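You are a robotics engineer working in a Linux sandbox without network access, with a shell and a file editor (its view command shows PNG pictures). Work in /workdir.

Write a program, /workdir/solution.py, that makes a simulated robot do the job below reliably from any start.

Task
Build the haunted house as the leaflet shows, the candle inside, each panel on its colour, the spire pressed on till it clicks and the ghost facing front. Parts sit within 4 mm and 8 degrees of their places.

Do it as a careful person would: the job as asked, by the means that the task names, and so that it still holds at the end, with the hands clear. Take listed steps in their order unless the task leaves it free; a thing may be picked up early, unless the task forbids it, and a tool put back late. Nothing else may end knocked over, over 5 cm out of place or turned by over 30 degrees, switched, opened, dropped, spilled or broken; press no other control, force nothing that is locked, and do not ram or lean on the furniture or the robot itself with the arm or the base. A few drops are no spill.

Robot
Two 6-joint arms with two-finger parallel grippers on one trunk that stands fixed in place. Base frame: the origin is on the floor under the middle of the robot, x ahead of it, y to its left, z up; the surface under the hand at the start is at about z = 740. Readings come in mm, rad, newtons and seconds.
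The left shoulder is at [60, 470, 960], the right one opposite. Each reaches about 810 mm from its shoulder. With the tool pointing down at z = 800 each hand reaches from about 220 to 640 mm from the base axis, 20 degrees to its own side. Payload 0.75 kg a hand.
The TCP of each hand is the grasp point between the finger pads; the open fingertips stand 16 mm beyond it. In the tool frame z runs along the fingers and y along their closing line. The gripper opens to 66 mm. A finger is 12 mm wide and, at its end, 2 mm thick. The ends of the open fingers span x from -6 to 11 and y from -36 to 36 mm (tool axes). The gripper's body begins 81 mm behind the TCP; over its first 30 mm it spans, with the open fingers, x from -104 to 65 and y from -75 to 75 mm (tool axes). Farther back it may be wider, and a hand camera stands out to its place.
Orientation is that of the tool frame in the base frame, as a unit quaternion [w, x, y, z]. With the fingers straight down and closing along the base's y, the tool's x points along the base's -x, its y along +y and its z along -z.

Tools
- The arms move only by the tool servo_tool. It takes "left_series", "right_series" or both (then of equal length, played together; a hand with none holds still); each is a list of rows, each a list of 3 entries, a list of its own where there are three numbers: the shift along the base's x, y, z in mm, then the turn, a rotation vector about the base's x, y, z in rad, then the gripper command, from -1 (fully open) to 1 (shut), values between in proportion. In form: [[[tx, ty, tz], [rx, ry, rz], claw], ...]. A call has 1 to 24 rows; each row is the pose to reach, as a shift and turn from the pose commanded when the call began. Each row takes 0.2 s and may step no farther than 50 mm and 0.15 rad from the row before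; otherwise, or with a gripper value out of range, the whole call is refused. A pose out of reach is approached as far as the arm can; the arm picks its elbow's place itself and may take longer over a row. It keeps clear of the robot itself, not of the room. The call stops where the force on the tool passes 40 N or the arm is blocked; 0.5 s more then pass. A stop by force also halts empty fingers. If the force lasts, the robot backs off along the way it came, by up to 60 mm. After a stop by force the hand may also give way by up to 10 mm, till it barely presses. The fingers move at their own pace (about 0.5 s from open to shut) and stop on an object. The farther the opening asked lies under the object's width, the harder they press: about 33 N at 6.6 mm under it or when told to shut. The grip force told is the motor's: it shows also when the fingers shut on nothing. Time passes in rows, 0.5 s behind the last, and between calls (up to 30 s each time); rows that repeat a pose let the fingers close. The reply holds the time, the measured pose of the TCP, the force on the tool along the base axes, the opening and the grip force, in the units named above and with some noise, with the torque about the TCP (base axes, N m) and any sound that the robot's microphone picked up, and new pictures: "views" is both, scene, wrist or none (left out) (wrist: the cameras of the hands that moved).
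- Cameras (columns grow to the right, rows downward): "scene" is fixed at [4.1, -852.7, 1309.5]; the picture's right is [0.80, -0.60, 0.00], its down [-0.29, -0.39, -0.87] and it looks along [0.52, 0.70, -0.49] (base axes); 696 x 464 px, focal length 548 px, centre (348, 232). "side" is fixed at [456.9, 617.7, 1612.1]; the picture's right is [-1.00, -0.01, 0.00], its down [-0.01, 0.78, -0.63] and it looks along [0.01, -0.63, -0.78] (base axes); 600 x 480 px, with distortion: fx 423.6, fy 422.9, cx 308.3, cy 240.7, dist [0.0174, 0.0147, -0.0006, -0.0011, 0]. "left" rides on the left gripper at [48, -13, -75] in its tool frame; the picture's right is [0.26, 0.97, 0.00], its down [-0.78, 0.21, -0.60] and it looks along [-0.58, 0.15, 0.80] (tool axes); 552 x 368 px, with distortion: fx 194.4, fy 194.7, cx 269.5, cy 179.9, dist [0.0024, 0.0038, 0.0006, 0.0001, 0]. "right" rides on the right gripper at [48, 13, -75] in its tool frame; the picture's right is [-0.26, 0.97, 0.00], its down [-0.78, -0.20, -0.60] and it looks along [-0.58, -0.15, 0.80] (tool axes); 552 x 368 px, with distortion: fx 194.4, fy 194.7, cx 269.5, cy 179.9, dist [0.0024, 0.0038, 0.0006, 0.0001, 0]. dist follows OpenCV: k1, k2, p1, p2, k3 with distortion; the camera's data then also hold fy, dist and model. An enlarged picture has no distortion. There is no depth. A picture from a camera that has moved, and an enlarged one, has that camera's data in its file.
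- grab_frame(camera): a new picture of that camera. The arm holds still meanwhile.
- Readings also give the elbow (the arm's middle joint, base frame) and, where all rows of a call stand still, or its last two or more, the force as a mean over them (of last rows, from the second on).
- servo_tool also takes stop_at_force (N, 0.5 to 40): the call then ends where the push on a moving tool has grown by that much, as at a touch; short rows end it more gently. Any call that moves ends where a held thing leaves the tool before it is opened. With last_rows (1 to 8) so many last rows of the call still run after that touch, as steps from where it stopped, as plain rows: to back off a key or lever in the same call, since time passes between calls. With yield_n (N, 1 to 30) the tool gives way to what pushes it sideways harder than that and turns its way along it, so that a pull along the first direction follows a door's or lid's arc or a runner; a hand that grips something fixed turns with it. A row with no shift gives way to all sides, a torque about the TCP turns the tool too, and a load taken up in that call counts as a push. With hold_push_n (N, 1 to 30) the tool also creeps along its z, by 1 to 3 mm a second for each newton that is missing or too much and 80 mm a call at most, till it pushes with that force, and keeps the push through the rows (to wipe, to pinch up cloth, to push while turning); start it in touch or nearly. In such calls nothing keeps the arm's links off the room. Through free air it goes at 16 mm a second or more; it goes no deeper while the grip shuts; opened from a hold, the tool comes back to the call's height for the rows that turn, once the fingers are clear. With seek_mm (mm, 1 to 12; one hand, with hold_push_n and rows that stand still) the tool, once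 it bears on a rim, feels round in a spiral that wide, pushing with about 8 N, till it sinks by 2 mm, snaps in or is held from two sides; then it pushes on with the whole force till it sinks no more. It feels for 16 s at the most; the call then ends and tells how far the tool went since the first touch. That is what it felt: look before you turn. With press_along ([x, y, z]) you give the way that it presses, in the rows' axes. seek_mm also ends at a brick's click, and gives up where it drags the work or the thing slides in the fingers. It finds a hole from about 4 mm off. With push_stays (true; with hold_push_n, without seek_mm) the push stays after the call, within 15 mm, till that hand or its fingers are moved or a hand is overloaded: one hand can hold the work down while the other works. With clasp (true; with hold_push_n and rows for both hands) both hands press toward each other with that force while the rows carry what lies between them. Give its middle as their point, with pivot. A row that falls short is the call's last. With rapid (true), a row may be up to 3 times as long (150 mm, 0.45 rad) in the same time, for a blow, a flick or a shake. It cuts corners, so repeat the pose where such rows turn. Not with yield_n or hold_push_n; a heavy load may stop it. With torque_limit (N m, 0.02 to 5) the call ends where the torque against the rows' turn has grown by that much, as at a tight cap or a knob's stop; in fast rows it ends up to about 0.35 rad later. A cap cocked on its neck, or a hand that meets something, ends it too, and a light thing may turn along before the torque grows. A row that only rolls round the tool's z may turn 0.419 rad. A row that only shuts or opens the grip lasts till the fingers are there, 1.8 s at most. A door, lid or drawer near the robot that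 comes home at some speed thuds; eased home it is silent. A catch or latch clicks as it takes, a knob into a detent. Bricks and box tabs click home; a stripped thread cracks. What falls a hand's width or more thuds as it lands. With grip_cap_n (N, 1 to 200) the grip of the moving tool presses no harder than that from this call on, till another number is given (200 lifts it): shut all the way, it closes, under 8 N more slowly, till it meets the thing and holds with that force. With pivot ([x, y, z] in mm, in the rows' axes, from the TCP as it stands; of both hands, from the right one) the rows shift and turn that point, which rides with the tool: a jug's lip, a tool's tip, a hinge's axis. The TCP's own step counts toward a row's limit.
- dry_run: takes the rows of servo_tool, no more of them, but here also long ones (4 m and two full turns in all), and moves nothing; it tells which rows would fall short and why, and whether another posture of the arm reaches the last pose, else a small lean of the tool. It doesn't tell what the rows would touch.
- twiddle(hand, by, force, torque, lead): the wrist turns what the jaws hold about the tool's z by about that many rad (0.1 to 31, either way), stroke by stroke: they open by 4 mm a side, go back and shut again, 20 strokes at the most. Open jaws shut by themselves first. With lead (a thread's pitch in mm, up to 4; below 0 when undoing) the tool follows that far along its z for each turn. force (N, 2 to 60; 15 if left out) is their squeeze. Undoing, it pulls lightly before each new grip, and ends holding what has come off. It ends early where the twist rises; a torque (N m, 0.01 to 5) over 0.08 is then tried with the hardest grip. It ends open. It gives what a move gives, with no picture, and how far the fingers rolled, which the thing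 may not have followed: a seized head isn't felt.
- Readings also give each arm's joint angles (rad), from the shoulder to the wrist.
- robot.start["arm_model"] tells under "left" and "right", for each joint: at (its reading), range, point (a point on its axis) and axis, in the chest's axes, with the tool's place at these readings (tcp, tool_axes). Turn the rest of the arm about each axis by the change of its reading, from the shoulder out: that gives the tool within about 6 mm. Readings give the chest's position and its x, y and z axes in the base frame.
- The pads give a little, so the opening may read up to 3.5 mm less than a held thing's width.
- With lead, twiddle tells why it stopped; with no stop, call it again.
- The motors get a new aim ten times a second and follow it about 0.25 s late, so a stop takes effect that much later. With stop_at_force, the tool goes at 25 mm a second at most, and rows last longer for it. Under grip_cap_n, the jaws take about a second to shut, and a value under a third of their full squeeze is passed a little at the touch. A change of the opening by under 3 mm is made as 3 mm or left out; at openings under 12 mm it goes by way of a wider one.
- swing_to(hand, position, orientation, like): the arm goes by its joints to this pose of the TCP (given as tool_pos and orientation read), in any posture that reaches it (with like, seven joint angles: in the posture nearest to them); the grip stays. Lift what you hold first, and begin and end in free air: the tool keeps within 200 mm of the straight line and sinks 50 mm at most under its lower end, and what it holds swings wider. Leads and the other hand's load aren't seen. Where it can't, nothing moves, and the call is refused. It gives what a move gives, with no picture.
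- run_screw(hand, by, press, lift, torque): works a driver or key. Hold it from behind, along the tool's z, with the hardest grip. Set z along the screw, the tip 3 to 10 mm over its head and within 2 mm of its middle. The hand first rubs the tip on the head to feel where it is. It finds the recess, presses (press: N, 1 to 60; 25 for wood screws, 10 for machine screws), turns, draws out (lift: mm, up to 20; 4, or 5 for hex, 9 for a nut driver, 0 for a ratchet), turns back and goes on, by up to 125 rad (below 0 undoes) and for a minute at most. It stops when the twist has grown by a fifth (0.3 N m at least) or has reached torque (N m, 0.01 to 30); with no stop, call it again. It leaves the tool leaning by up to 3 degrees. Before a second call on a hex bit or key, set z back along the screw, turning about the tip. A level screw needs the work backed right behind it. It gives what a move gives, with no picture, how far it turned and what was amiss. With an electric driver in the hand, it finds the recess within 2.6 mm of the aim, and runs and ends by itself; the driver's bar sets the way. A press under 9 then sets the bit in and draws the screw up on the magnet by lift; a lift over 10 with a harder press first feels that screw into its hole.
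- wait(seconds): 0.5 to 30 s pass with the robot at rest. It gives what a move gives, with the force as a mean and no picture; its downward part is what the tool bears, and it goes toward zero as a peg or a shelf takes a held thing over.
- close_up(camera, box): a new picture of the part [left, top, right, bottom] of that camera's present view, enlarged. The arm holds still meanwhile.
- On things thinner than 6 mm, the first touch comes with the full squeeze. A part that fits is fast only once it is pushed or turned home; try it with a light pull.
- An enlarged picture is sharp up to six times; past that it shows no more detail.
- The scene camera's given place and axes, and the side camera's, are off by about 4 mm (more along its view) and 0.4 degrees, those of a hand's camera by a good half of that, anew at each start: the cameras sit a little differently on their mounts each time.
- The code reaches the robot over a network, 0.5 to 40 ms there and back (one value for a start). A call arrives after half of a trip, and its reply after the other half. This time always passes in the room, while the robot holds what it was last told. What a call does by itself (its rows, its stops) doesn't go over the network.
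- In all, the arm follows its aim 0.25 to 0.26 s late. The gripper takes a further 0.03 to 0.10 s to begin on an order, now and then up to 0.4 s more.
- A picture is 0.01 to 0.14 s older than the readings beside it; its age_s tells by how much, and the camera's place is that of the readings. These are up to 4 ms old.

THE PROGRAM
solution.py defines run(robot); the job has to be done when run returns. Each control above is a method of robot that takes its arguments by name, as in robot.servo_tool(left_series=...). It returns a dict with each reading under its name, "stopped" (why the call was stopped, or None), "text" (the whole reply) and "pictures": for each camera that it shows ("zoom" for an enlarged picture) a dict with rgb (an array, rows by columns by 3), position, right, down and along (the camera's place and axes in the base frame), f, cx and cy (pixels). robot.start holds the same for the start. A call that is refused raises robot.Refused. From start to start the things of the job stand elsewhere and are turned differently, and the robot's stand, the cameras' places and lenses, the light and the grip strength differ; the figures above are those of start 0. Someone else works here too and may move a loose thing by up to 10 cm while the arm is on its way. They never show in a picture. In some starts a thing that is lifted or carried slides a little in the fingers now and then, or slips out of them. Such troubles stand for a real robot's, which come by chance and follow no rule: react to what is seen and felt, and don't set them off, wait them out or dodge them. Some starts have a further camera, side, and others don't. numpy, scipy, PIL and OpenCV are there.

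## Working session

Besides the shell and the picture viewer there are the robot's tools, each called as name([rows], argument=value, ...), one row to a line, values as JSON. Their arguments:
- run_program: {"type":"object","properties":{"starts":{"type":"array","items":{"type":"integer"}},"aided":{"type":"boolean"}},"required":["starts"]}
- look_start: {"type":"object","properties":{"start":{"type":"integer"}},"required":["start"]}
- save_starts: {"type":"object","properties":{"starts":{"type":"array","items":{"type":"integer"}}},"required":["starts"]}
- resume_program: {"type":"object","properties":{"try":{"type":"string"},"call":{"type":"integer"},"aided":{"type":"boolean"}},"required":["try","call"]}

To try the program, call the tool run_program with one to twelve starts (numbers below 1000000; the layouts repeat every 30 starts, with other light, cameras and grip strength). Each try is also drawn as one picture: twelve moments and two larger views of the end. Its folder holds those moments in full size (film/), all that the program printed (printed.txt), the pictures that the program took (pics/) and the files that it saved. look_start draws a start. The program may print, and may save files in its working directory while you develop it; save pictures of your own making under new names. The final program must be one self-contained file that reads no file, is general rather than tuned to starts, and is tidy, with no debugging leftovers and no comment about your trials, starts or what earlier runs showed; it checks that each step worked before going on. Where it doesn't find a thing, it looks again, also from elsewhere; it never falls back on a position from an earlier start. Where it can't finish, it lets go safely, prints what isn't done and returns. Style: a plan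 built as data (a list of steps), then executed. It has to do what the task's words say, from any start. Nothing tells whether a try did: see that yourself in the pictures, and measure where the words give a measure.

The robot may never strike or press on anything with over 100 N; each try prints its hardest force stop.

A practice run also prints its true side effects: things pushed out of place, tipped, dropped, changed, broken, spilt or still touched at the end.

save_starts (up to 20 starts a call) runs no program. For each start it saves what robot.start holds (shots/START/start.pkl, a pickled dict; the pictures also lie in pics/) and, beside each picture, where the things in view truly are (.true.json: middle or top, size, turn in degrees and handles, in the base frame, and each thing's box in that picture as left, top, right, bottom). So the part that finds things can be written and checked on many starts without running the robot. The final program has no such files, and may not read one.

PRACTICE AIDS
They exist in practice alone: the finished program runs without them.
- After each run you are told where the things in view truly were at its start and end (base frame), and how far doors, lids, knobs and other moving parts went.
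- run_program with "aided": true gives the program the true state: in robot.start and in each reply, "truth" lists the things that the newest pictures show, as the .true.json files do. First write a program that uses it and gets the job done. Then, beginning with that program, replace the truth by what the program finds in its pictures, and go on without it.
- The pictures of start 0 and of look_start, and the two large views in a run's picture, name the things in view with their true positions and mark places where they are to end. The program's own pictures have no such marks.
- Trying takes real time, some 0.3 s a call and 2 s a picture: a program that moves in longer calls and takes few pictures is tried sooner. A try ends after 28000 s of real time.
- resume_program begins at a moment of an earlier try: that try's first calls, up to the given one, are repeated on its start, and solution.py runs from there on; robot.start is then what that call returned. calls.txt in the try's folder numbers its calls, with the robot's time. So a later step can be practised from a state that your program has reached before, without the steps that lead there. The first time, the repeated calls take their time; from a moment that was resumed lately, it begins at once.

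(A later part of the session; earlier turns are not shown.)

```bash
cd /workdir && cat src/g_find.py
```

```text
# ---------------------------------------------------------------- finding

def light_and_tint(colours):
    light = colours.mean(-1)
    return light, colours - light[..., None]


class Template:
    """How some parts, taken as one body, look from all round: spots on them with their colours, and a halo."""

    INNER, HALO = 90, 36
    WAYS = np.array([tool_axes(2.39996 * k, np.arccos(1 - (k + 0.5) / 60)) for k in range(120)])

    def __init__(self, parts):
        self.parts, self.model = parts, parts[0][1]
        corners = np.concatenate([apply(T, model.corners) for T, model in parts])
        self.middle = (corners.min(0) + corners.max(0)) / 2
        self.radius = np.linalg.norm(corners - self.middle, axis=1).max()
        solids = [solid for _, model in parts for solid in model.solids]
        self.colours, numbers = np.unique([solid.colour for solid in solids], axis=0, return_inverse=True)
        self.numbers = dict(zip(map(id, solids), numbers.ravel()))

    @functools.lru_cache(None)
    def seen_along(self, way):
        axes, random = self.WAYS[way], np.random.default_rng(0)
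        rim = 6 + 0.1 * self.radius
        ticks, pitch = np.linspace(-1, 1, 48, retstep=True)
        plane = np.stack(np.meshgrid(ticks, ticks), -1).reshape(-1, 2) @ axes[:, :2].T * (self.radius + 1.5 * rim)
        eye, aloft = -500 * axes[:, 2], pose(5000 * UP - self.middle)
        rays = unit(plane - eye)
        depth, solids, _, _ = cast(eye + 5000 * UP, rays, [(None, aloft @ T, model) for T, model in self.parts])
        hits = np.flatnonzero(solids)
        numbers = np.array([self.numbers[solid] for solid in solids[hits]])
        chosen = np.resize(np.argsort(random.exponential(size=len(hits)) * np.sqrt(np.bincount(numbers)[numbers])), self.INNER)
        away = cv2.distanceTransform((solids == 0).reshape(48, 48).astype(np.uint8), cv2.DIST_L2, 3).ravel()
        halo = np.argsort(np.abs(away * pitch * (self.radius + 1.5 * rim) - rim) + 3 * random.random(len(away)))[:self.HALO]
        return self.middle + np.r_[eye + (rays * depth[:, None])[hits[chosen]], plane[halo]], numbers[chosen]

    def spots(self, views):
        """For each view of the body its spots, then its halo, and the numbers of the spots' colours."""
        sights = np.einsum('ni,nij->nj', views[:, :3, :3] @ self.middle + views[:, :3, 3], views[:, :3, :3])
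        ways, which = np.unique((sights @ self.WAYS[:, :, 2].T).argmax(1), return_inverse=True)
        return [np.array(column)[which] for column in zip(*map(self.seen_along, ways))]


class Palette:
    """A picture's colours, balanced on the table, for searching things in it."""

    def __init__(self, picture, camera, scenery):
        self.picture, self.camera, self.maps = picture, camera, {}
        width, height = picture.size
        grid = np.stack(np.meshgrid(np.arange(1.5, width + 2, 4), np.arange(1.5, height + 2, 4)), -1)
        rays = picture.rays(grid.reshape(-1, 2)) @ camera[:3, :3].T
        depth, solids, _, _ = cast(camera[:3, 3], rays, scenery)
        spots = camera[:3, 3] + rays * depth[:, None]
        self.depth = cv2.erode(np.where(solids, depth, 1e4).reshape(grid.shape[:2]), np.ones((2, 2)))
        colours = cv2.GaussianBlur(picture.log, (0, 0), 0.8) - log_colour(TABLE).astype(np.float32)
        bare = (solids == 0) & (spots[:, 0] > 260) & (spots[:, 0] < 640) & (np.abs(spots[:, 1]) < 560)
        light, tint = light_and_tint(sample(cv2.blur(colours, (3, 3)), grid).reshape(-1, 3)[thinned(bare, 900)])
        if len(light) > 100:
            likely = (light > np.percentile(light, 85) - 0.35) * np.exp(-(tint ** 2).sum(1) / 0.15 ** 2)
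            kin = (np.linalg.norm(tint[:, None] - tint, axis=-1) < 0.02) * likely
            table = kin[kin.sum(1).argmax()] > 0
            picture.arm.balance = np.median(light[table]) + np.median(tint[table], axis=0)
        light, self.tint = light_and_tint(colours - picture.arm.balance.astype(np.float32))
        off_tint = (self.tint ** 2).sum(-1)
        table = np.exp(-0.5 * (off_tint / 0.025 ** 2 + (light / 0.3) ** 2))
        self.light = light - cv2.GaussianBlur(light * table, (0, 0), 22) / (cv2.GaussianBlur(table, (0, 0), 22) + 0.005)
        self.no_table = 1 - np.exp(-0.5 * (off_tint / 0.04 ** 2 + (self.light / np.where(self.light > 0, 0.11, 0.4)) ** 2))

    def likeness(self, colour):
        """For each pixel, from 0 to 1, how well it shows this colour."""
        if tuple(colour) not in self.maps:
            light, tint = light_and_tint(colour - log_colour(TABLE))
            off_tint = ((self.tint - tint) ** 2).sum(-1) / (0.045 + 0.25 * norm(tint)) ** 2
            off_light = ((self.light - light) / np.where(self.light > light, 0.3, 0.55)) ** 2
            self.maps[tuple(colour)] = (np.exp(-0.5 * (off_tint + off_light)) * self.no_table).astype(np.float32)
        return self.maps[tuple(colour)]

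    def lookup(self, seen):
        """The rows and columns of points in the camera's frame, and how far behind them the known things lie."""
        pixels = np.rint(self.picture.pixels(seen.astype(np.float32)))
        inside = self.picture.holds(pixels, 0)
        columns, rows = np.moveaxis((pixels * inside[..., None]).astype(int), -1, 0)
        return rows, columns, inside * self.depth[rows // 4, columns // 4] - np.linalg.norm(seen, axis=-1)

    def scores(self, template, poses):
        """How well the template's colours show at each pose, and end at its outline."""
        views = inverse(self.camera) @ poses
        points, numbers = template.spots(views)
        rows, columns, behind = self.lookup(points @ views[:, :3, :3].transpose(0, 2, 1) + views[:, None, :3, 3])
        maps, n = np.array([self.likeness(colour) for colour in template.colours]), template.INNER
        inner = ((behind[:, :n] > -8) * (maps[numbers, rows[:, :n], columns[:, :n]] - 0.15)).mean(1)
        halo = behind[:, n:] > 3000
        outer = ((halo * np.maximum(maps.max(0), 0.6 * self.no_table)[rows[:, n:], columns[:, n:]]).sum(1) + 1) / (halo.sum(1) + 2)
        return inner - outer * min(1.0, 45 / template.radius)

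    def sightings(self, template, level=TABLE_Z, near=None, most=3):
        """The likeliest poses of a thing that rests at this level, anywhere or near a point, with their scores."""
        model = template.model
        step, random = max(5.0, model.radius / 9), np.random.default_rng(3)
        places = np.stack(np.meshgrid(np.arange(*TABLE_X, step), np.arange(*TABLE_Y, step), [level]), -1).reshape(-1, 3)
        if near is not None:
            places = places[np.linalg.norm(places[:, :2] - near[:2], axis=1) < 170]
        likeness = cv2.GaussianBlur(np.max([self.likeness(colour) for colour in template.colours], axis=0), (0, 0), 3)
        trials = []
        for lean, rest in zip(model.leans, model.rests):
            rows, columns, behind = self.lookup(apply(inverse(self.camera), places + apply(rest, model.middle)))
            chosen = places[thinned((behind > -8) * likeness[rows, columns] > 0.12, 1500)]
            turns = 1 if lean else model.turns
            for yaw in np.arange(0, 360 / turns, 18) if turns else [0]:
                trials.append(flat_poses(chosen, np.full(len(chosen), yaw * DEG)) @ rest)
        trials = np.concatenate(trials)
        if not len(trials):
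            return []
        scores = np.concatenate([self.scores(template, trials[k:k + 2000]) for k in range(0, len(trials), 2000)])
        found = []
        while len(found) < 2 * most and scores.max() > -0.15:
            T = trials[scores.argmax()]
            apart = np.linalg.norm(trials[:, :3, 3] - T[:3, 3], axis=1) / model.radius
            scores[apart + np.linalg.norm(trials[:, :3, :3] - T[:3, :3], axis=(1, 2)) / 2 < 0.9] = -1
            for size in (0.7, 0.4, 0.2, 0.1):
                noise = random.normal(size=(80, 3)) * size * (np.arange(80) > 0)[:, None]
                middle = apply(T, model.middle)
                nearby = flat_poses(middle + noise * [step, step, 0], noise[:, 2] * 15 * DEG) @ pose(-middle) @ T
                rated = self.scores(template, nearby)
                T = nearby[rated.argmax()]
            found.append((rated.max(), T))
        return sorted(found, key=lambda entry: -entry[0])[:most]


def patch(middle, length, width):
    return np.array([(middle[0] + i * length, middle[1] + j * width, BOARD_Z) for i in (-1, 0, 1) for j in (-1, 0, 1)])


def landmarks(thing, T=None):
    """Some points of a thing, for judging how well it shows."""
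    model = thing.model
    points = model.cloud[thinned(model.cloud[:, 2] >= min(0, model.high[2]) - 0.5, 24)]
    return apply(thing.pose if T is None else T, points)


def around(points, margin):
    return (points + margin * np.r_[np.eye(3), -np.eye(3)][:, None]).reshape(-1, 3)


def support(thing):
    """The thing on the table that this one rides on, or else itself."""
    return support(thing.holder) if isinstance(thing.holder, Thing) else thing


NUDGED = spread(0.8, 0.05, 0.02, 0.4)


class Finder:
    """Calibrates the arms on the base, and finds things and finds them again."""

    OVERVIEWS = [(400, 370), (560, 360), (380, 130), (580, 140), (470, 520), (320, 400)]

    def __init__(self, scene, mover):
        self.scene, self.mover = scene, mover
        self.overviews, self.postures = [], {arm: [] for arm in scene.arms}

    def survey(self):
        scene = self.scene
        for arm in scene.arms:
            arm.get_in_step()
        for arm in scene.arms:
            self.mover.park(scene.other(arm))
            self.calibrate(arm)
            for x, y in self.OVERVIEWS[:3]:
                self.overview(arm, (x, y * arm.flank))
        for thing in scene.things.values():
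            if not thing.found and thing.holder is None:
                self.search(thing)
        corners = np.concatenate([apply(thing.pose, thing.model.corners) for thing in scene.present()])
        scene.floor, scene.front, scene.back = TABLE_Z, corners[:, 0].min(), corners[:, 0].max() + 10
        self.overviews = []

    def calibrate(self, arm):
        """Looks at the base from six unlike postures, which tells how the joints truly stand."""
        base, seen = self.scene.things['base'], 0
        for distance, slope in [(480, 60), (330, 45), (330, 65), (380, 35), (300, 50), (330, 50)] * 2:
            points = landmarks(base) if base.found else patch((460, 0), 150, 150)
            if seen < 6 and self.look_from_elsewhere(arm, points, distance, slope=slope, through=[base]):
                picture = self.scene.picture(arm, points + 0.3 * (points - points.mean(0)) if seen else None)
                seen += base.found and self.scene.measure(picture, base) or self.identify(picture, base)
        if seen < 4:
            raise Trouble(f'the {arm.side} camera does not find the base')

    def look_from_elsewhere(self, arm, points, distance, **wishes):
        there = self.mover.watch(arm, points, distance, unlike=self.postures[arm][-8:], **wishes)
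        self.postures[arm].append(arm.q)
        return there

    def overview(self, arm, middle):
        if self.look_from_elsewhere(arm, patch(middle, 150, 220), 470, slope=60, through=self.scene.present()):
            picture = self.scene.picture(arm, patch(middle, 190, 270))
            hands = [entry for entry in self.scene.scenery(arm) if entry[0] in self.scene.arms]
            self.overviews.append((picture, picture.pose, hands))

    def viewer(self, point):
        """The empty hand that is best placed to look at a point."""
        return max(self.scene.arms, key=lambda arm: arm.flank * point[1] - 1000 * bool(arm.held))

    def sightings(self, palette, thing, near=None, most=3):
        """Where a thing may be by its colours: its scores, holders and poses."""
        scene, family = self.scene, self.scene.family(thing)
        template, space = Template(scene.parts(thing)), Space([(t.pose, t.model) for t in scene.present(family)], 0)
        found = [(score, None, T) for score, T in palette.sightings(template, near=near, most=most + 2)
                 if space.clearance([(T, thing.model)], 0) > -7]
        rack = scene.things['post rack']
        if thing.name == 'ghost' and rack.found:
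            T = rack.pose @ pose(SPARE_HOLE)
            found.append((palette.scores(template, T[None])[0] + 0.4, rack, T))
        return sorted((entry for entry in found if entry[0] > -0.05), key=lambda entry: -entry[0])[:most]

    def identify(self, picture, thing, near=None):
        """Finds a thing in a picture by its colours and then by its outline; True if it is there."""
        scene = self.scene
        palette = Palette(picture, picture.pose, scene.scenery(picture.arm, scene.family(thing)))
        before, fits = (thing.holder, thing.local, thing.placed), []
        for score, holder, T in self.sightings(palette, thing, near):
            local = T if holder is None else inverse(holder.pose) @ T
            thing.put(holder, local, spread(6, 0.5, 1, 7))
            fit = scene.fit(picture, thing, laden=True)
            if fit.sound and fit.share > 0.6 and fit.surprise < 30:
                fits.append((fit.share + 0.5 * score, holder, local, fit))
        if not fits:
            thing.put(*before[:2], spread(2, 0.5, 1, 2))
            thing.placed = before[2]
            return False
        _, holder, local, fit = max(fits, key=lambda entry: entry[0])
        thing.put(holder, local, IN_RACK * 2 if holder else spread(60, 0.3, 0.2 + 2 * (local[2, 2] < 0.99), 30))
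        scene.take(picture, thing, fit)
        self.measure(picture, thing)
        return True

    def search(self, thing, near=None):
        """Follows up the likeliest sightings in the overviews with a close look, and takes more of them when they run out."""
        scene, tried, hints, read = self.scene, [], [], 0
        thing.placed = False
        flanks = (1, -1) if near is None or near[1] > 0 else (-1, 1)
        places = [(x, y * flank) for x, y in self.OVERVIEWS[3:] + self.OVERVIEWS[:3] for flank in flanks]
        places = places if near is None else [near] * 3 + sorted(places, key=lambda place: norm(near[:2] - place))[:6]
        while True:
            for picture, camera, hands in self.overviews[read:]:
                known = [(other, other.pose, other.model) for other in scene.present()]
                hints += self.sightings(Palette(picture, camera, hands + known), thing)
            read = len(self.overviews)
            hints = [hint for hint in hints if sum(norm(hint[2][:3, 3] - spot) < 45 for spot in tried) < 1 + (hint[0] > 0.3)]
            if hints and len(tried) < 4 + read:
                T = max(hints, key=lambda hint: hint[0])[2]
                tried.append(T[:3, 3])
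                arm, points = self.viewer(T[:3, 3]), landmarks(thing, T)
                if self.look_from_elsewhere(arm, points, 200 + thing.model.radius, slope=45):
                    if self.identify(scene.picture(arm, around(points, 45)), thing, T[:3, 3]):
                        return True
            elif places:
                place = places.pop(0)
                self.overview(self.viewer(place), place)
            else:
                return False

    def find_again(self, thing):
        """Looks for a thing, and first for what it rides on, where it was last and then farther round."""
        if support(thing) is not thing and not self.find_again(support(thing)):
            return False
        place = apply(thing.pose, thing.model.middle)
        arm = self.viewer(place)
        self.mover.park(self.scene.other(arm))
        for slope in (50, 35) if thing.placed else ():
            if self.look_from_elsewhere(arm, landmarks(thing), 220 + thing.model.radius, slope=slope):
                picture = self.scene.picture(arm, around(landmarks(thing), 100))
                if self.track(picture, thing, NUDGED if thing.holder is None else IN_RACK) or self.identify(picture, thing, place):
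                    break
        else:
            self.overviews = []
            if not self.search(thing, place if place[2] > 0.5 * TABLE_Z else None):
                return False
        thing.missed = False
        return True

    def track(self, picture, thing, doubt, scales=(1, 4, 10)):
        """Measures a thing that may have shifted by about this much, or by a good deal more."""
        for scale in scales if doubt.any() else (1,):
            cover = self.scene.belief.cover.copy()
            thing.loosen(scale * doubt)
            if self.measure(picture, thing, strict=scale > 1):
                return True
            self.scene.belief.cover = cover
        return False

    def measure(self, picture, thing, strict=False):
        """Measures a thing, and looks for the ghost's face while that is not known."""
        if not self.scene.measure(picture, thing, strict):
            return False
        if thing.name == 'ghost' and not thing.model.turns:
            self.find_face(picture, thing)
        return True

    def find_face(self, picture, ghost):
        """Tries the ghost's turns for one at which dark eyes and mouth show with white above and below."""
        yaws = np.arange(0, 360, 3) * DEG
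        poses = ghost.pose @ flat_poses(np.zeros((len(yaws), 3)), yaws)
        spots = np.array([[apply(T, FACE + height * UP) for height in (0, -5, 5)] for T in poses])
        rays = spots - picture.pose[:3, 3]
        depth = cast(picture.pose[:3, 3], unit(rays).reshape(-1, 3), self.scene.scenery(picture.arm, [ghost]))[0]
        pixels = picture.pixels(apply(inverse(picture.pose), spots))
        shown = ((depth.reshape(rays.shape[:-1]) > np.linalg.norm(rays, axis=-1)) & picture.holds(pixels)).all(1)
        shown &= np.einsum('nij,kj,nki->nk', poses[:, :3, :3], unit(FACE * [1, 1, 0]), unit(rays[:, 0])) < -0.35
        light = sample(cv2.GaussianBlur(picture.log, (0, 0), 1.2), pixels).mean(-1)
        dark = np.clip(light[:, 1:].min(1) - light[:, 0], 0, 1.5)
        best = (shown * (dark - 0.35)).sum(1).argmax()
        if (dark[best][shown[best]] > 0.45).sum() >= max(2, shown[best].sum()):
            ghost.model = ghost_model(True)
            ghost.put(ghost.holder, ghost.local @ flat_pose(0, 0, 0, yaws[best]), spread(1, 0.5, 1, 1))
            self.scene.belief.loosen(ghost.span, np.diag(spread(0, 0, 0, 4) ** 2))
            self.scene.measure(picture, ghost)
```

```bash
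cd /workdir && cat src/h_route.py
```

```text
# ---------------------------------------------------------------- routes

STANDOFF, GAPE, LIFT, HOVER = 40.0, 14.0, 30.0, 22.0
BACKED = pose((0, 0, -STANDOFF))
ALOFT = pose((500, 0, 1500))
LAWN_SPOTS = [(105, 80), (105, 25), (55, -58), (0, -72), (-105, -35), (-108, 85)]
MEETINGS = np.array([pose(spot, rot_z(yaw * DEG) @ rot_y(pitch * DEG) @ rot_x(roll * DEG))
                     for spot in [(290, 0, 1000), (290, 0, 1060), (350, 0, 1110), (330, 110, 1060), (330, -110, 1060)]
                     for yaw in range(0, 360, 20) for pitch in range(-60, 61, 20) for roll in (-35, 0, 35)])


@dataclass
class Hold:
    """One arm's share in carrying a thing: its grasp, and the thing's poses where it takes it and lets go."""
    arm: Arm
    grasp: Grasp
    start: np.ndarray
    end: np.ndarray


def open_hand(grasp):
    return hand_model(round(grasp.width + GAPE))


@functools.lru_cache(None)
def fitting_grasps(model):
    """The grasps at which the open hand keeps clear of the thing itself."""
    space = Space([(ALOFT, model)])
    return [grasp for grasp in model.grasps if space.clearance([(ALOFT @ grasp.pose, open_hand(grasp))], 3) > 2.5]


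def crowding(room):
    return ((12 - room) / 6) ** 2 if room > 2.5 else np.inf


def effort(arm, stages):
    """The worst strain among tool poses that follow one another; inf where the wrist would flip between them."""
    q = arm.postures(stages)
    return np.where(np.abs(q - q[0]).max((0, -1)) < 1.2, arm.chain.strain(q).max(0), np.inf)


class Station:
    """Alike poses of a thing at one place, and what it costs to hold it there, by arm, pose and grasp."""

    def __init__(self, arms, grasps, poses, rise, space):
        self.arms, self.grasps, self.poses, self.space = arms, grasps, poses, space
        tools = poses[:, None] @ np.array([grasp.pose for grasp in grasps])
        self.stages = np.array([tools, raised(tools, rise), tools @ BACKED])
        self.strain = np.array([effort(arm, self.stages) for arm in arms])

    def crowding(self, k, n, arm=None):
        room, grasp = 12.0, self.grasps[n]
        for T in self.stages[:, k, n]:
            if room > 2.5:
                room = self.space.clearance([(T, open_hand(grasp))] + ([arm.forearm_at(T)] if arm else []), room)
        return crowding(room)

    def cheapest(self):
        """For each arm and grasp the least cost, and the number of the pose that gives it."""
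        costs, numbers = np.full(self.strain.shape[::2], np.inf), np.zeros(self.strain.shape[::2], int)
        for a, n in np.ndindex(costs.shape):
            for k in np.argsort(self.strain[a, :, n]):
                if self.strain[a, k, n] < costs[a, n]:
                    cost = self.strain[a, k, n] + self.crowding(k, n, self.arms[a])
                    if cost < costs[a, n]:
                        costs[a, n], numbers[a, n] = cost, k
        return costs, numbers

    def best(self, further, limit):
        """The cheapest way (arm, pose, grasp) to hold it here, given further costs for each arm and grasp."""
        costs, way = self.strain + further[:, None], None
        for a, k, n in zip(*np.unravel_index(np.argsort(costs, axis=None)[:80], costs.shape)):
            if costs[a, k, n] < limit:
                cost = costs[a, k, n] + self.crowding(k, n, self.arms[a])
                if cost < limit:
                    limit, way = cost, (a, k, n)
        return (limit, way) if way else (np.inf, None)

    def after(self, moves):
        """Roughly the least cost for each arm and grasp, had the place and all round it made each of these moves."""
        costs = np.full((len(moves), *self.strain.shape[::2]), np.inf)
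        for n in range(len(self.grasps)):
            crowd = np.array([self.crowding(k, n) for k in range(len(self.poses))])
            roomy = np.isfinite(crowd)
            if roomy.any():
                stages = moves[:, None] @ self.stages[:, None, roomy, n]
                costs[..., n] = np.array([effort(arm, stages) + crowd[roomy] for arm in self.arms]).min(-1).T
        return costs


class Router:
    """Chooses arms and grasps that take a thing to its place: directly, by setting it down or by the other hand."""

    def __init__(self, scene):
        self.scene = scene

    def free_spots(self, thing):
        """Poses in which a thing could stand on the lawn or on the table."""
        scene, base, foot = self.scene, self.scene.things['base'], -thing.model.low[2]
        lawn = [base.pose @ pose((x, y, foot)) for x, y in LAWN_SPOTS]
        table = [pose((x, y, TABLE_Z + foot)) for x in np.arange(scene.front + 25, 600, 60) for y in range(-300, 301, 60)]
        found = []
        for spots, but, room in ((lawn, [base, thing], 10), (table, [thing], 30)):
            space = Space([(other.pose, other.model) for other in scene.present(but)], 0)
            found += [T for T in spots if space.clearance([(T, thing.model)], room) >= room]
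        return found

    def route(self, thing, seats, shunned=(), direct=False):
        """The holds that take a thing to one of these poses, and their cost. It shuns holds that have failed."""
        arms, model = self.scene.arms, thing.model
        space, grasps = self.scene.space(but=[thing]), list(fitting_grasps(model))
        if thing.holder in arms:
            grasps.append(Grasp(inverse(thing.local), thing.holder.opening + 2, 0))
            starts, taking = [thing.pose], np.full((2, len(grasps)), np.inf)
            taking[arms.index(thing.holder), -1], first = 0, np.zeros(taking.shape, int)
        else:
            starts = model.alike(thing.pose)
            taking, first = Station(arms, grasps, starts, LIFT, space).cheapest()
            for hold in shunned:
                taking[arms.index(hold.arm)] += [2 * (grasp is hold.grasp) for grasp in grasps]
        ends = np.concatenate([model.alike(seat) for seat in seats])
        giving, last = Station(arms, grasps, ends, model.entry + HOVER, space).cheapest()
        own = np.array([grasp.cost for grasp in grasps])
        a, n = np.unravel_index((taking + giving + own).argmin(), taking.shape)
        cost = (taking + giving + own)[a, n]
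        holds = [Hold(arms[a], grasps[n], starts[first[a, n]], ends[last[a, n]])]
        taking, giving = taking + own + model.bother, giving + own
        if cost > taking.min() + giving.min() and not direct:
            relay = (self.via_stand if model.stands else self.via_air)(thing, grasps, taking, giving, cost, space)
            if relay:
                cost, (a, left, m), (b, taken, n) = relay
                holds = [Hold(arms[a], grasps[m], starts[first[a, m]], left), Hold(arms[b], grasps[n], taken, ends[last[b, n]])]
        return holds, cost

    def via_stand(self, thing, grasps, taking, giving, limit, space):
        """The cheapest way to set a thing down and to take it anew: its cost, and twice an arm, a pose and a grasp."""
        model, relay = thing.model, None
        stations = [Station(self.scene.arms, grasps, model.alike(T @ flat_pose(0, 0, 0, yaw)), LIFT, space)
                    for T in self.free_spots(thing) for yaw in np.arange(0, 360, 40 if model.turns else 360) * DEG]
        least = np.array([[(station.strain + further[:, None]).min() for further in (taking, giving)] for station in stations])
        for k in np.argsort(least.sum(1)) if stations else ():
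            if least[k].sum() >= limit:
                break
            station = stations[k]
            cost, one = station.best(taking, limit - least[k, 1] - 0.2)
            more, two = station.best(giving, limit - cost) if one else (0, None)
            if two:
                limit = cost + more
                relay = (limit, *((a, station.poses[j], n) for a, j, n in (one, two)))
        return relay

    def via_air(self, thing, grasps, taking, giving, limit, space):
        """The same for passing it from one hand to the other."""
        arms, model, relay, tried = self.scene.arms, thing.model, None, 0
        costs, places = taking[:, :, None] + giving[::-1, None], MEETINGS @ pose(-model.middle)
        hand_round = functools.lru_cache(None)(lambda m: Space([(ALOFT @ grasps[m].pose, open_hand(grasps[m]))]))
        for a, m, n in zip(*np.unravel_index(np.argsort(costs, axis=None), costs.shape)):
            if costs[a, m, n] + 0.3 >= limit or tried > 20:
                break
            for turn in model.alike(np.eye(4)):
                tools = grasps[m].pose, turn @ grasps[n].pose
                if tools[0][:3, 2] @ tools[1][:3, 2] > 0.8 or norm(apply(tools[0], PAD) - apply(tools[1], PAD)) < 20:
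                    continue
                cost = costs[a, m, n] + crowding(hand_round(m).clearance([(ALOFT @ tools[1], open_hand(grasps[n]))], 16) - 4)
                if cost >= limit:
                    continue
                tried += 1
                pair = (arms[a], arms[1 - a])
                strain = sum(effort(arm, np.array([places @ tool, places @ tool @ BACKED @ BACKED])) for arm, tool in zip(pair, tools))
                for k in np.argsort(strain)[:30]:
                    if cost + strain[k] < limit:
                        one, two = ([(places[k] @ tool, hand_model(30)), arm.forearm_at(places[k] @ tool)] for arm, tool in zip(pair, tools))
                        if min(space.clearance(one + two + [(places[k], model)], 30), Space(one).clearance(two[1:], 30),
                               Space(two).clearance(one[1:], 30)) >= 30:
                            limit = cost + strain[k]
                            relay = (limit, (a, places[k], m), (1 - a, places[k] @ turn, n))
        return relay

    def prospects(self, jobs, host, moves):
        """Roughly what the jobs (a part, its seat on the base) would cost after each of these moves of a host."""
        scene, base = self.scene, self.scene.things['base']
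        built, gone, total = [(thing.pose, thing.model) for thing in scene.family(base)], scene.family(base), 0
        for thing, seat in jobs:
            model, grasps, still = thing.model, fitting_grasps(thing.model), np.eye(4)[None]
            gone.append(thing)
            if host is base or thing.holder is host:
                own = np.array([grasp.cost for grasp in grasps])
                source = Station(scene.arms, grasps, model.alike(thing.pose), LIFT, scene.space(but=gone))
                target = Station(scene.arms, grasps, model.alike(base.pose @ seat), model.entry + HOVER, Space(built))
                taking, giving = source.after(still if host is base else moves) + own, target.after(moves if host is base else still)
                ends = np.minimum([taking.min((1, 2)) + 0 * moves[:, 0, 0], giving.min((1, 2)) + 0 * moves[:, 0, 0]], 20)
                total = total + np.minimum((taking + giving).min((1, 2)), ends.sum(0) + model.bother) ** 1.5
            built.append((base.pose @ seat, model))
        return total

    def best_tow(self, jobs, host, handle, home, leash, but=()):
        """The move of a host, towed straight by a part on it, that eases the jobs most; it stays within a leash of its home."""
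        scene, T = self.scene, host.pose
        board, grip = Model(host.model.solids[:1]), handle.pose[:3, 3]
        space = Space([(thing.pose, thing.model) for thing in scene.present(scene.family(host) + list(but))], 0)
        room = min(space.clearance([(T, board)], 9), 9) - 1

        def towed(shift):
            turn = np.cross(grip - apply(T, board.middle), shift)[2] / (1.1 * board.radius ** 2)
            return flat_pose(*(grip + shift), turn) @ pose(-grip)

        ticks = np.linspace(-leash, leash, 25)
        shifts = [np.zeros(3)] + [shift for shift in np.array([(x, y, 0) for x in ticks for y in ticks])
                                  if norm((towed(shift) @ T - home)[:2, 3]) < leash and (towed(shift) @ T)[0, 3] > scene.front + 80
                                  and all(space.clearance([(towed(share * shift) @ T, board)], room) >= room for share in (1, 0.7, 0.35))]
        moves = np.array([towed(shift) for shift in shifts])
        overhang = np.maximum(scene.front - (moves[:, 0] @ T @ np.c_[board.corners, np.ones(8)].T).min(1), 0)
        costs = self.prospects(jobs, host, moves) + (overhang / 20) ** 2 + np.linalg.norm(shifts, axis=1) / 25
        costs[0] -= 6
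        return moves[costs.argmin()], costs[0] - costs.min()

    def tow_hold(self, host, handle, move):
        """The hold on a part that tows its host through a move, or through as much of it as can be done."""
        scene, grasps, family = self.scene, fitting_grasps(handle.model), self.scene.family(host)
        for share in (1, 0.65, 0.35):
            part = between(host.pose, move @ host.pose, share) @ inverse(host.pose)
            ends = [Station(scene.arms, grasps, pose((M @ handle.pose - handle.pose)[:3, 3]) @ handle.model.alike(handle.pose), 0,
                            scene.space(family, [(M @ thing.pose, thing.model) for thing in family if thing is not handle]))
                    for M in (np.eye(4), part)]
            costs, best = ends[0].strain + ends[1].strain + [grasp.cost for grasp in grasps], (np.inf, None)
            for a, k, n in zip(*np.unravel_index(np.argsort(costs, axis=None), costs.shape)):
                if costs[a, k, n] < best[0]:
                    cost = costs[a, k, n] + sum(end.crowding(k, n, scene.arms[a]) for end in ends)
                    if cost < best[0]:
                        best = cost, Hold(scene.arms[a], grasps[n], ends[0].poses[k], ends[1].poses[k])
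            if best[1]:
                return best[1], part
        raise Trouble(f'no hand can slide the {host.name}')

    def spots_to_wait(self, thing, seats, move, swept):
        """The free spots from which a thing is best taken to its seat later, when the base has made a move."""
        scene, base, model = self.scene, self.scene.things['base'], thing.model
        earlier, grasps = list(seats)[:list(seats).index(thing)], fitting_grasps(model)
        house = [(move @ base.pose, base.model)] + [(move @ base.pose @ seats[part], part.model) for part in earlier]
        space, rated = scene.space([base, thing] + earlier, house), []
        giving = Station(scene.arms, grasps, model.alike(move @ base.pose @ seats[thing]), model.entry + HOVER, space).cheapest()[0]
        for T in self.free_spots(thing):
            on_lawn = T[2, 3] > BOARD_Z
            if on_lawn or swept.clearance([(T, model)], 20) >= 20:
                station = Station(scene.arms, grasps, model.alike(move @ T if on_lawn else T), LIFT, space)
                further = np.minimum(giving - giving.min() if np.isfinite(giving.min()) else 0 * giving, model.bother + 3)
                rated.append((station.best(further, 20)[0], T))
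        return [T for _, T in sorted(rated, key=lambda entry: entry[0])[:10]]
```

```bash
cd /workdir && cat src/i_handle.py
```

```text
# ---------------------------------------------------------------- handling

GRIPPED = np.array([1.0, 0.7, 1.0, 1.5 * DEG, 2 * DEG, 1.5 * DEG])
SLID = np.array([1.0, 0.15, 1.0, 0.4 * DEG, 2 * DEG, 0.4 * DEG])
SET_DOWN = spread(1.5, 1.5, 1.5, 2)


def backed(T, distance):
    return T @ pose((0, 0, -distance))


def frame_of(holder):
    return np.eye(4) if holder is None else holder.pose


class Handler:
    """Picks things up, passes them on and puts them down, and watches how that goes."""

    def __init__(self, scene, mover, finder):
        self.scene, self.mover, self.finder = scene, mover, finder

    # looking

    def look_at(self, arm, thing, doubt):
        """Measures a thing and what it rides on; True if it is there."""
        picture = self.scene.picture(arm, around(landmarks(thing), 40))
        if support(thing) is not thing:
            self.finder.track(picture, support(thing), NUDGED, (1, 4))
        return self.finder.track(picture, thing, doubt)

    def expect(self, arm, thing, doubt):
        if not self.look_at(arm, thing, doubt):
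            raise Lost(thing)

    def look_in_hand(self, arm, doubt=SLID):
        return self.finder.track(self.scene.picture(arm), arm.held, doubt)

    def post_observer(self, arm, points, stages):
        """Brings the other hand to where it sees these points from the side, clear of the arm's coming poses."""
        other = self.scene.other(arm)
        coming = [limb for T in stages for limb in self.mover.laden(arm, arm.posture(T))]
        sight = unit((points.mean(0) - (stages[0] @ arm.eye)[:3, 3]) * [1, 1, 0])
        if not self.mover.watch(other, points, 230, slope=35, bias=lambda sights: 1.5 * (sights @ sight) ** 2,
                                obstacles=coming):
            self.mover.park(other)

    # taking

    def reach(self, arm, thing, grasp):
        """Brings the open hand round a thing, looking at it on the way there."""
        def goal(distance):
            return backed(thing.pose @ grasp.pose, distance)

        in_air = thing.holder in self.scene.arms
        doubt = SLID if in_air else NUDGED
        arm.fingers(grasp.width + GAPE)
        space = self.mover.space_for(arm)
        for distance in (110, 75, STANDOFF):
            q = arm.posture(goal(distance))
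            if np.isfinite(arm.chain.strain(q)) and space.clearance(arm.body(q), 20) >= 20:
                break
        self.mover.travel(arm, q, alone=in_air)
        if distance > STANDOFF:
            self.expect(arm, thing, doubt)
            arm.glide(goal(STANDOFF), 14)
        self.expect(arm, thing, doubt)
        for tolerance in (2.2, 2.8, 3.5):
            arm.glide(goal(22), 7)
            self.expect(arm, thing, doubt / 4)
            for distance in (10, 0):
                arm.glide(goal(distance), 5)
            L('reach miss', (inverse(arm.pose) @ goal(0))[:3, 3], gap(arm.pose, goal(0))[3:] / DEG)
            if norm(apply(goal(0), PAD) - apply(arm.pose, PAD)) < tolerance:
                return
            arm.glide(goal(STANDOFF), 10)
        raise Trouble(f'the fingers do not get round the {thing.name}')

    def grip(self, arm, thing, grasp):
        """Shuts the fingers, which centre the thing and square it to their pads."""
        off = to_twist(pose(-PAD) @ inverse(arm.pose) @ thing.pose @ grasp.pose @ pose(PAD)) * [1, 0, 1, 0, 1, 0]
        arm.fingers(0, 5)
        L('grip', arm.opening, off * [1, 1, 1, 57, 57, 57])
        if not max(grasp.width - 5.5, 1.5) < arm.opening < grasp.width + 1.5:
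            raise Lost(thing)
        arm.held, arm.held_width = thing, arm.opening
        thing.put(arm, pose(PAD) @ from_twist(off) @ pose(-PAD) @ inverse(grasp.pose), GRIPPED)

    def seize(self, thing, hold):
        """Gets a grip on a thing, or else draws the open hand back."""
        arm = hold.arm
        thing.count_as(hold.start)
        if thing.holder not in self.scene.arms:
            self.mover.make_way(arm, [arm.posture(backed(thing.pose @ hold.grasp.pose, d)) for d in (0, STANDOFF, 110)])
        try:
            self.reach(arm, thing, hold.grasp)
            self.grip(arm, thing, hold.grasp)
        except Trouble:
            if norm(arm.pose[:3, 3] - (thing.pose @ hold.grasp.pose)[:3, 3]) < STANDOFF - 10:
                self.withdraw(arm, hold.grasp.width + GAPE)
            raise

    def take(self, thing, hold):
        """Lifts a thing, or leaves it where it is if it sticks."""
        arm, thing.home = hold.arm, (thing.holder, thing.local)
        self.seize(thing, hold)
        start = arm.pose
        arm.glide(raised(start, LIFT), 5, free=False)
        L('lifted', gap(start, arm.pose)[:3], arm.force)
        if arm.pose[2, 3] < start[2, 3] + LIFT - 8:
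            arm.glide(start, 5, free=False)
            thing.put(*thing.home, SET_DOWN)
            self.let_go(arm)
            raise Lost(thing)
        self.look_in_hand(arm)

    def withdraw(self, arm, opening):
        arm.fingers(opening, 4)
        for distance in (STANDOFF, STANDOFF / 2):
            path = arm.line(backed(arm.pose, distance), 8)
            if path:
                arm.follow(path)
                break

    def let_go(self, arm):
        """Takes the load off the arm, opens the fingers and draws them back."""
        arm.held = None
        arm.follow([arm.q], free=False)
        self.withdraw(arm, arm.held_width + 2 + GAPE)

    def pass_on(self, thing, first, second):
        giver, taker = first.arm, second.arm
        meeting = giver.posture(first.end @ inverse(thing.local))
        self.mover.make_way(giver, [meeting])
        self.mover.travel(giver, meeting)
        self.look_in_hand(giver)
        self.seize(thing, Hold(taker, second.grasp, thing.pose @ inverse(first.end) @ second.start, second.end))
        self.let_go(giver)
        self.look_in_hand(taker, SLID / 4)

    # putting

    def look_at_seat(self, arm, marks, points):
        """Measures the held thing, and the things that mark its seat, with both cameras."""
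        thing, seen = arm.held, set()
        for viewer in (self.scene.other(arm), arm):
            picture = self.scene.picture(viewer, None if viewer is arm else around(points, 45))
            for target in marks + [thing]:
                doubt = SLID if target is thing else NUDGED if target is marks[0] else NUDGED / 3
                if self.finder.track(picture, target, doubt * (target not in seen), (1, 4, 10) if target is thing else (1, 4)):
                    seen.add(target)
        if marks and not seen.intersection(marks):
            raise Lost(marks[0])
        if thing not in seen:
            raise Trouble(f'the {thing.name} does not show in the hand')

    def lower(self, arm, host, spot, entry):
        """Puts the held thing down on a spot, given in the host's frame; it enters there by some depth."""
        thing = arm.held
        foot = np.array([0, 0, thing.model.low[2]])

        def seat():
            return frame_of(host) @ spot

        def goal(height):
            return raised(seat(), height) @ inverse(thing.local)

        marks = [part for part in self.scene.family(host) if part is host
                 or Space([(part.pose, part.model)], 0).clearance([(seat(), thing.model)], 2) < 2] if host else []
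        points = np.r_[landmarks(thing, raised(seat(), entry + 5)),
                       apply(seat(), foot + entry * UP) + 14 * np.r_[np.eye(3)[:2], -np.eye(3)[:2]]]
        self.post_observer(arm, points, [goal(entry + 5), goal(entry + HOVER + 20), goal(0), backed(goal(0), STANDOFF)])
        self.mover.travel(arm, arm.posture(goal(entry + HOVER)))
        self.look_at_seat(arm, marks, points)
        for tolerance in np.linspace(1.1, 1.9, 5) + 2 * (entry == 0):
            for height in (16, 10, 6, 3):
                arm.glide(goal(entry + height), 3.5)
                if height == 10:
                    self.look_at_seat(arm, marks, points)
                miss = apply(seat(), foot) - apply(thing.pose, foot)
                L('miss', height, miss + entry * UP, gap(thing.pose, seat())[3:] / DEG)
            if norm(miss[:2]) < tolerance and self.descend(arm, goal, entry):
                return
            arm.glide(goal(entry + HOVER), 6, free=False)
        raise Trouble(f'the {thing.name} does not go in')

    def descend(self, arm, goal, entry):
        """Goes down in stages while the thing follows; True if it got all the way."""
        for height in [*np.arange(entry - 10, 6, -16), 0]:
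            arm.glide(goal(height), 3.5, free=False)
            for push in (3, 6, 10):
                L('   at', height, 'left', gap(goal(height), arm.pose)[:3], arm.force)
                if arm.pose[2, 3] - goal(height)[2, 3] < (3.5 if height else 0.2 * push + arm.held.model.snap):
                    break
                arm.glide(goal(height - 1), 3.5, free=False, push=-push * UP)
            if arm.pose[2, 3] - goal(height)[2, 3] > (5 if height else 4 + arm.held.model.snap):
                return False
        return True

    def press(self, arm):
        """Presses the held thing down until it clicks."""
        for push in range(12, 31, 3):
            if not arm.clicked:
                arm.follow([arm.q], free=False, push=-push * UP, rest=3)
                L('press', push, arm.pose[:3, 3], arm.force, arm.clicked)
        return arm.clicked

    def press_again(self, thing, hold):
        host, spot, hold.arm.clicked = thing.holder, thing.local, False
        self.seize(thing, hold)
        thing.fast = self.press(hold.arm)
        self.leave(hold.arm, host, spot)

    def put(self, arm, host, spot, entry):
        thing, arm.clicked = arm.held, False
        self.lower(arm, host, spot, entry)
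        thing.fast = bool(entry and thing.model.snap) and self.press(arm)
        self.leave(arm, host, spot)

    def leave(self, arm, host, spot):
        """Lets go of the held thing, and sees whether it stays on its spot."""
        thing = arm.held
        thing.put(host, spot, SET_DOWN)
        self.let_go(arm)
        if not any([self.look_at(viewer, thing, 0 * SET_DOWN) for viewer in (self.scene.other(arm), arm)]):
            raise Lost(thing)

    def tow(self, host, handle, hold, move):
        """Slides a host by a part that sits in it."""
        arm, seat = hold.arm, handle.local
        self.mover.park(self.scene.other(arm))
        self.seize(handle, hold)
        start, shift = handle.pose, (move @ handle.pose - handle.pose)[:3, 3]
        try:
            arm.glide(pose(shift) @ arm.pose, 6, free=False, push=6 * unit(shift) - 2 * UP, rest=3)
        finally:
            done = (handle.pose - start)[:3, 3] * [1, 1, 0]
            turn = yaw_of(move) * norm(done) / norm(shift)
            host.put(None, flat_pose(*(start[:3, 3] + done), turn) @ pose(-start[:3, 3]) @ host.pose, spread(4, 0.3, 0.2, 4))
            handle.put(host, seat, SET_DOWN / 2)
            L('towed', shift, done, turn / DEG, arm.force)
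            self.let_go(arm)
```

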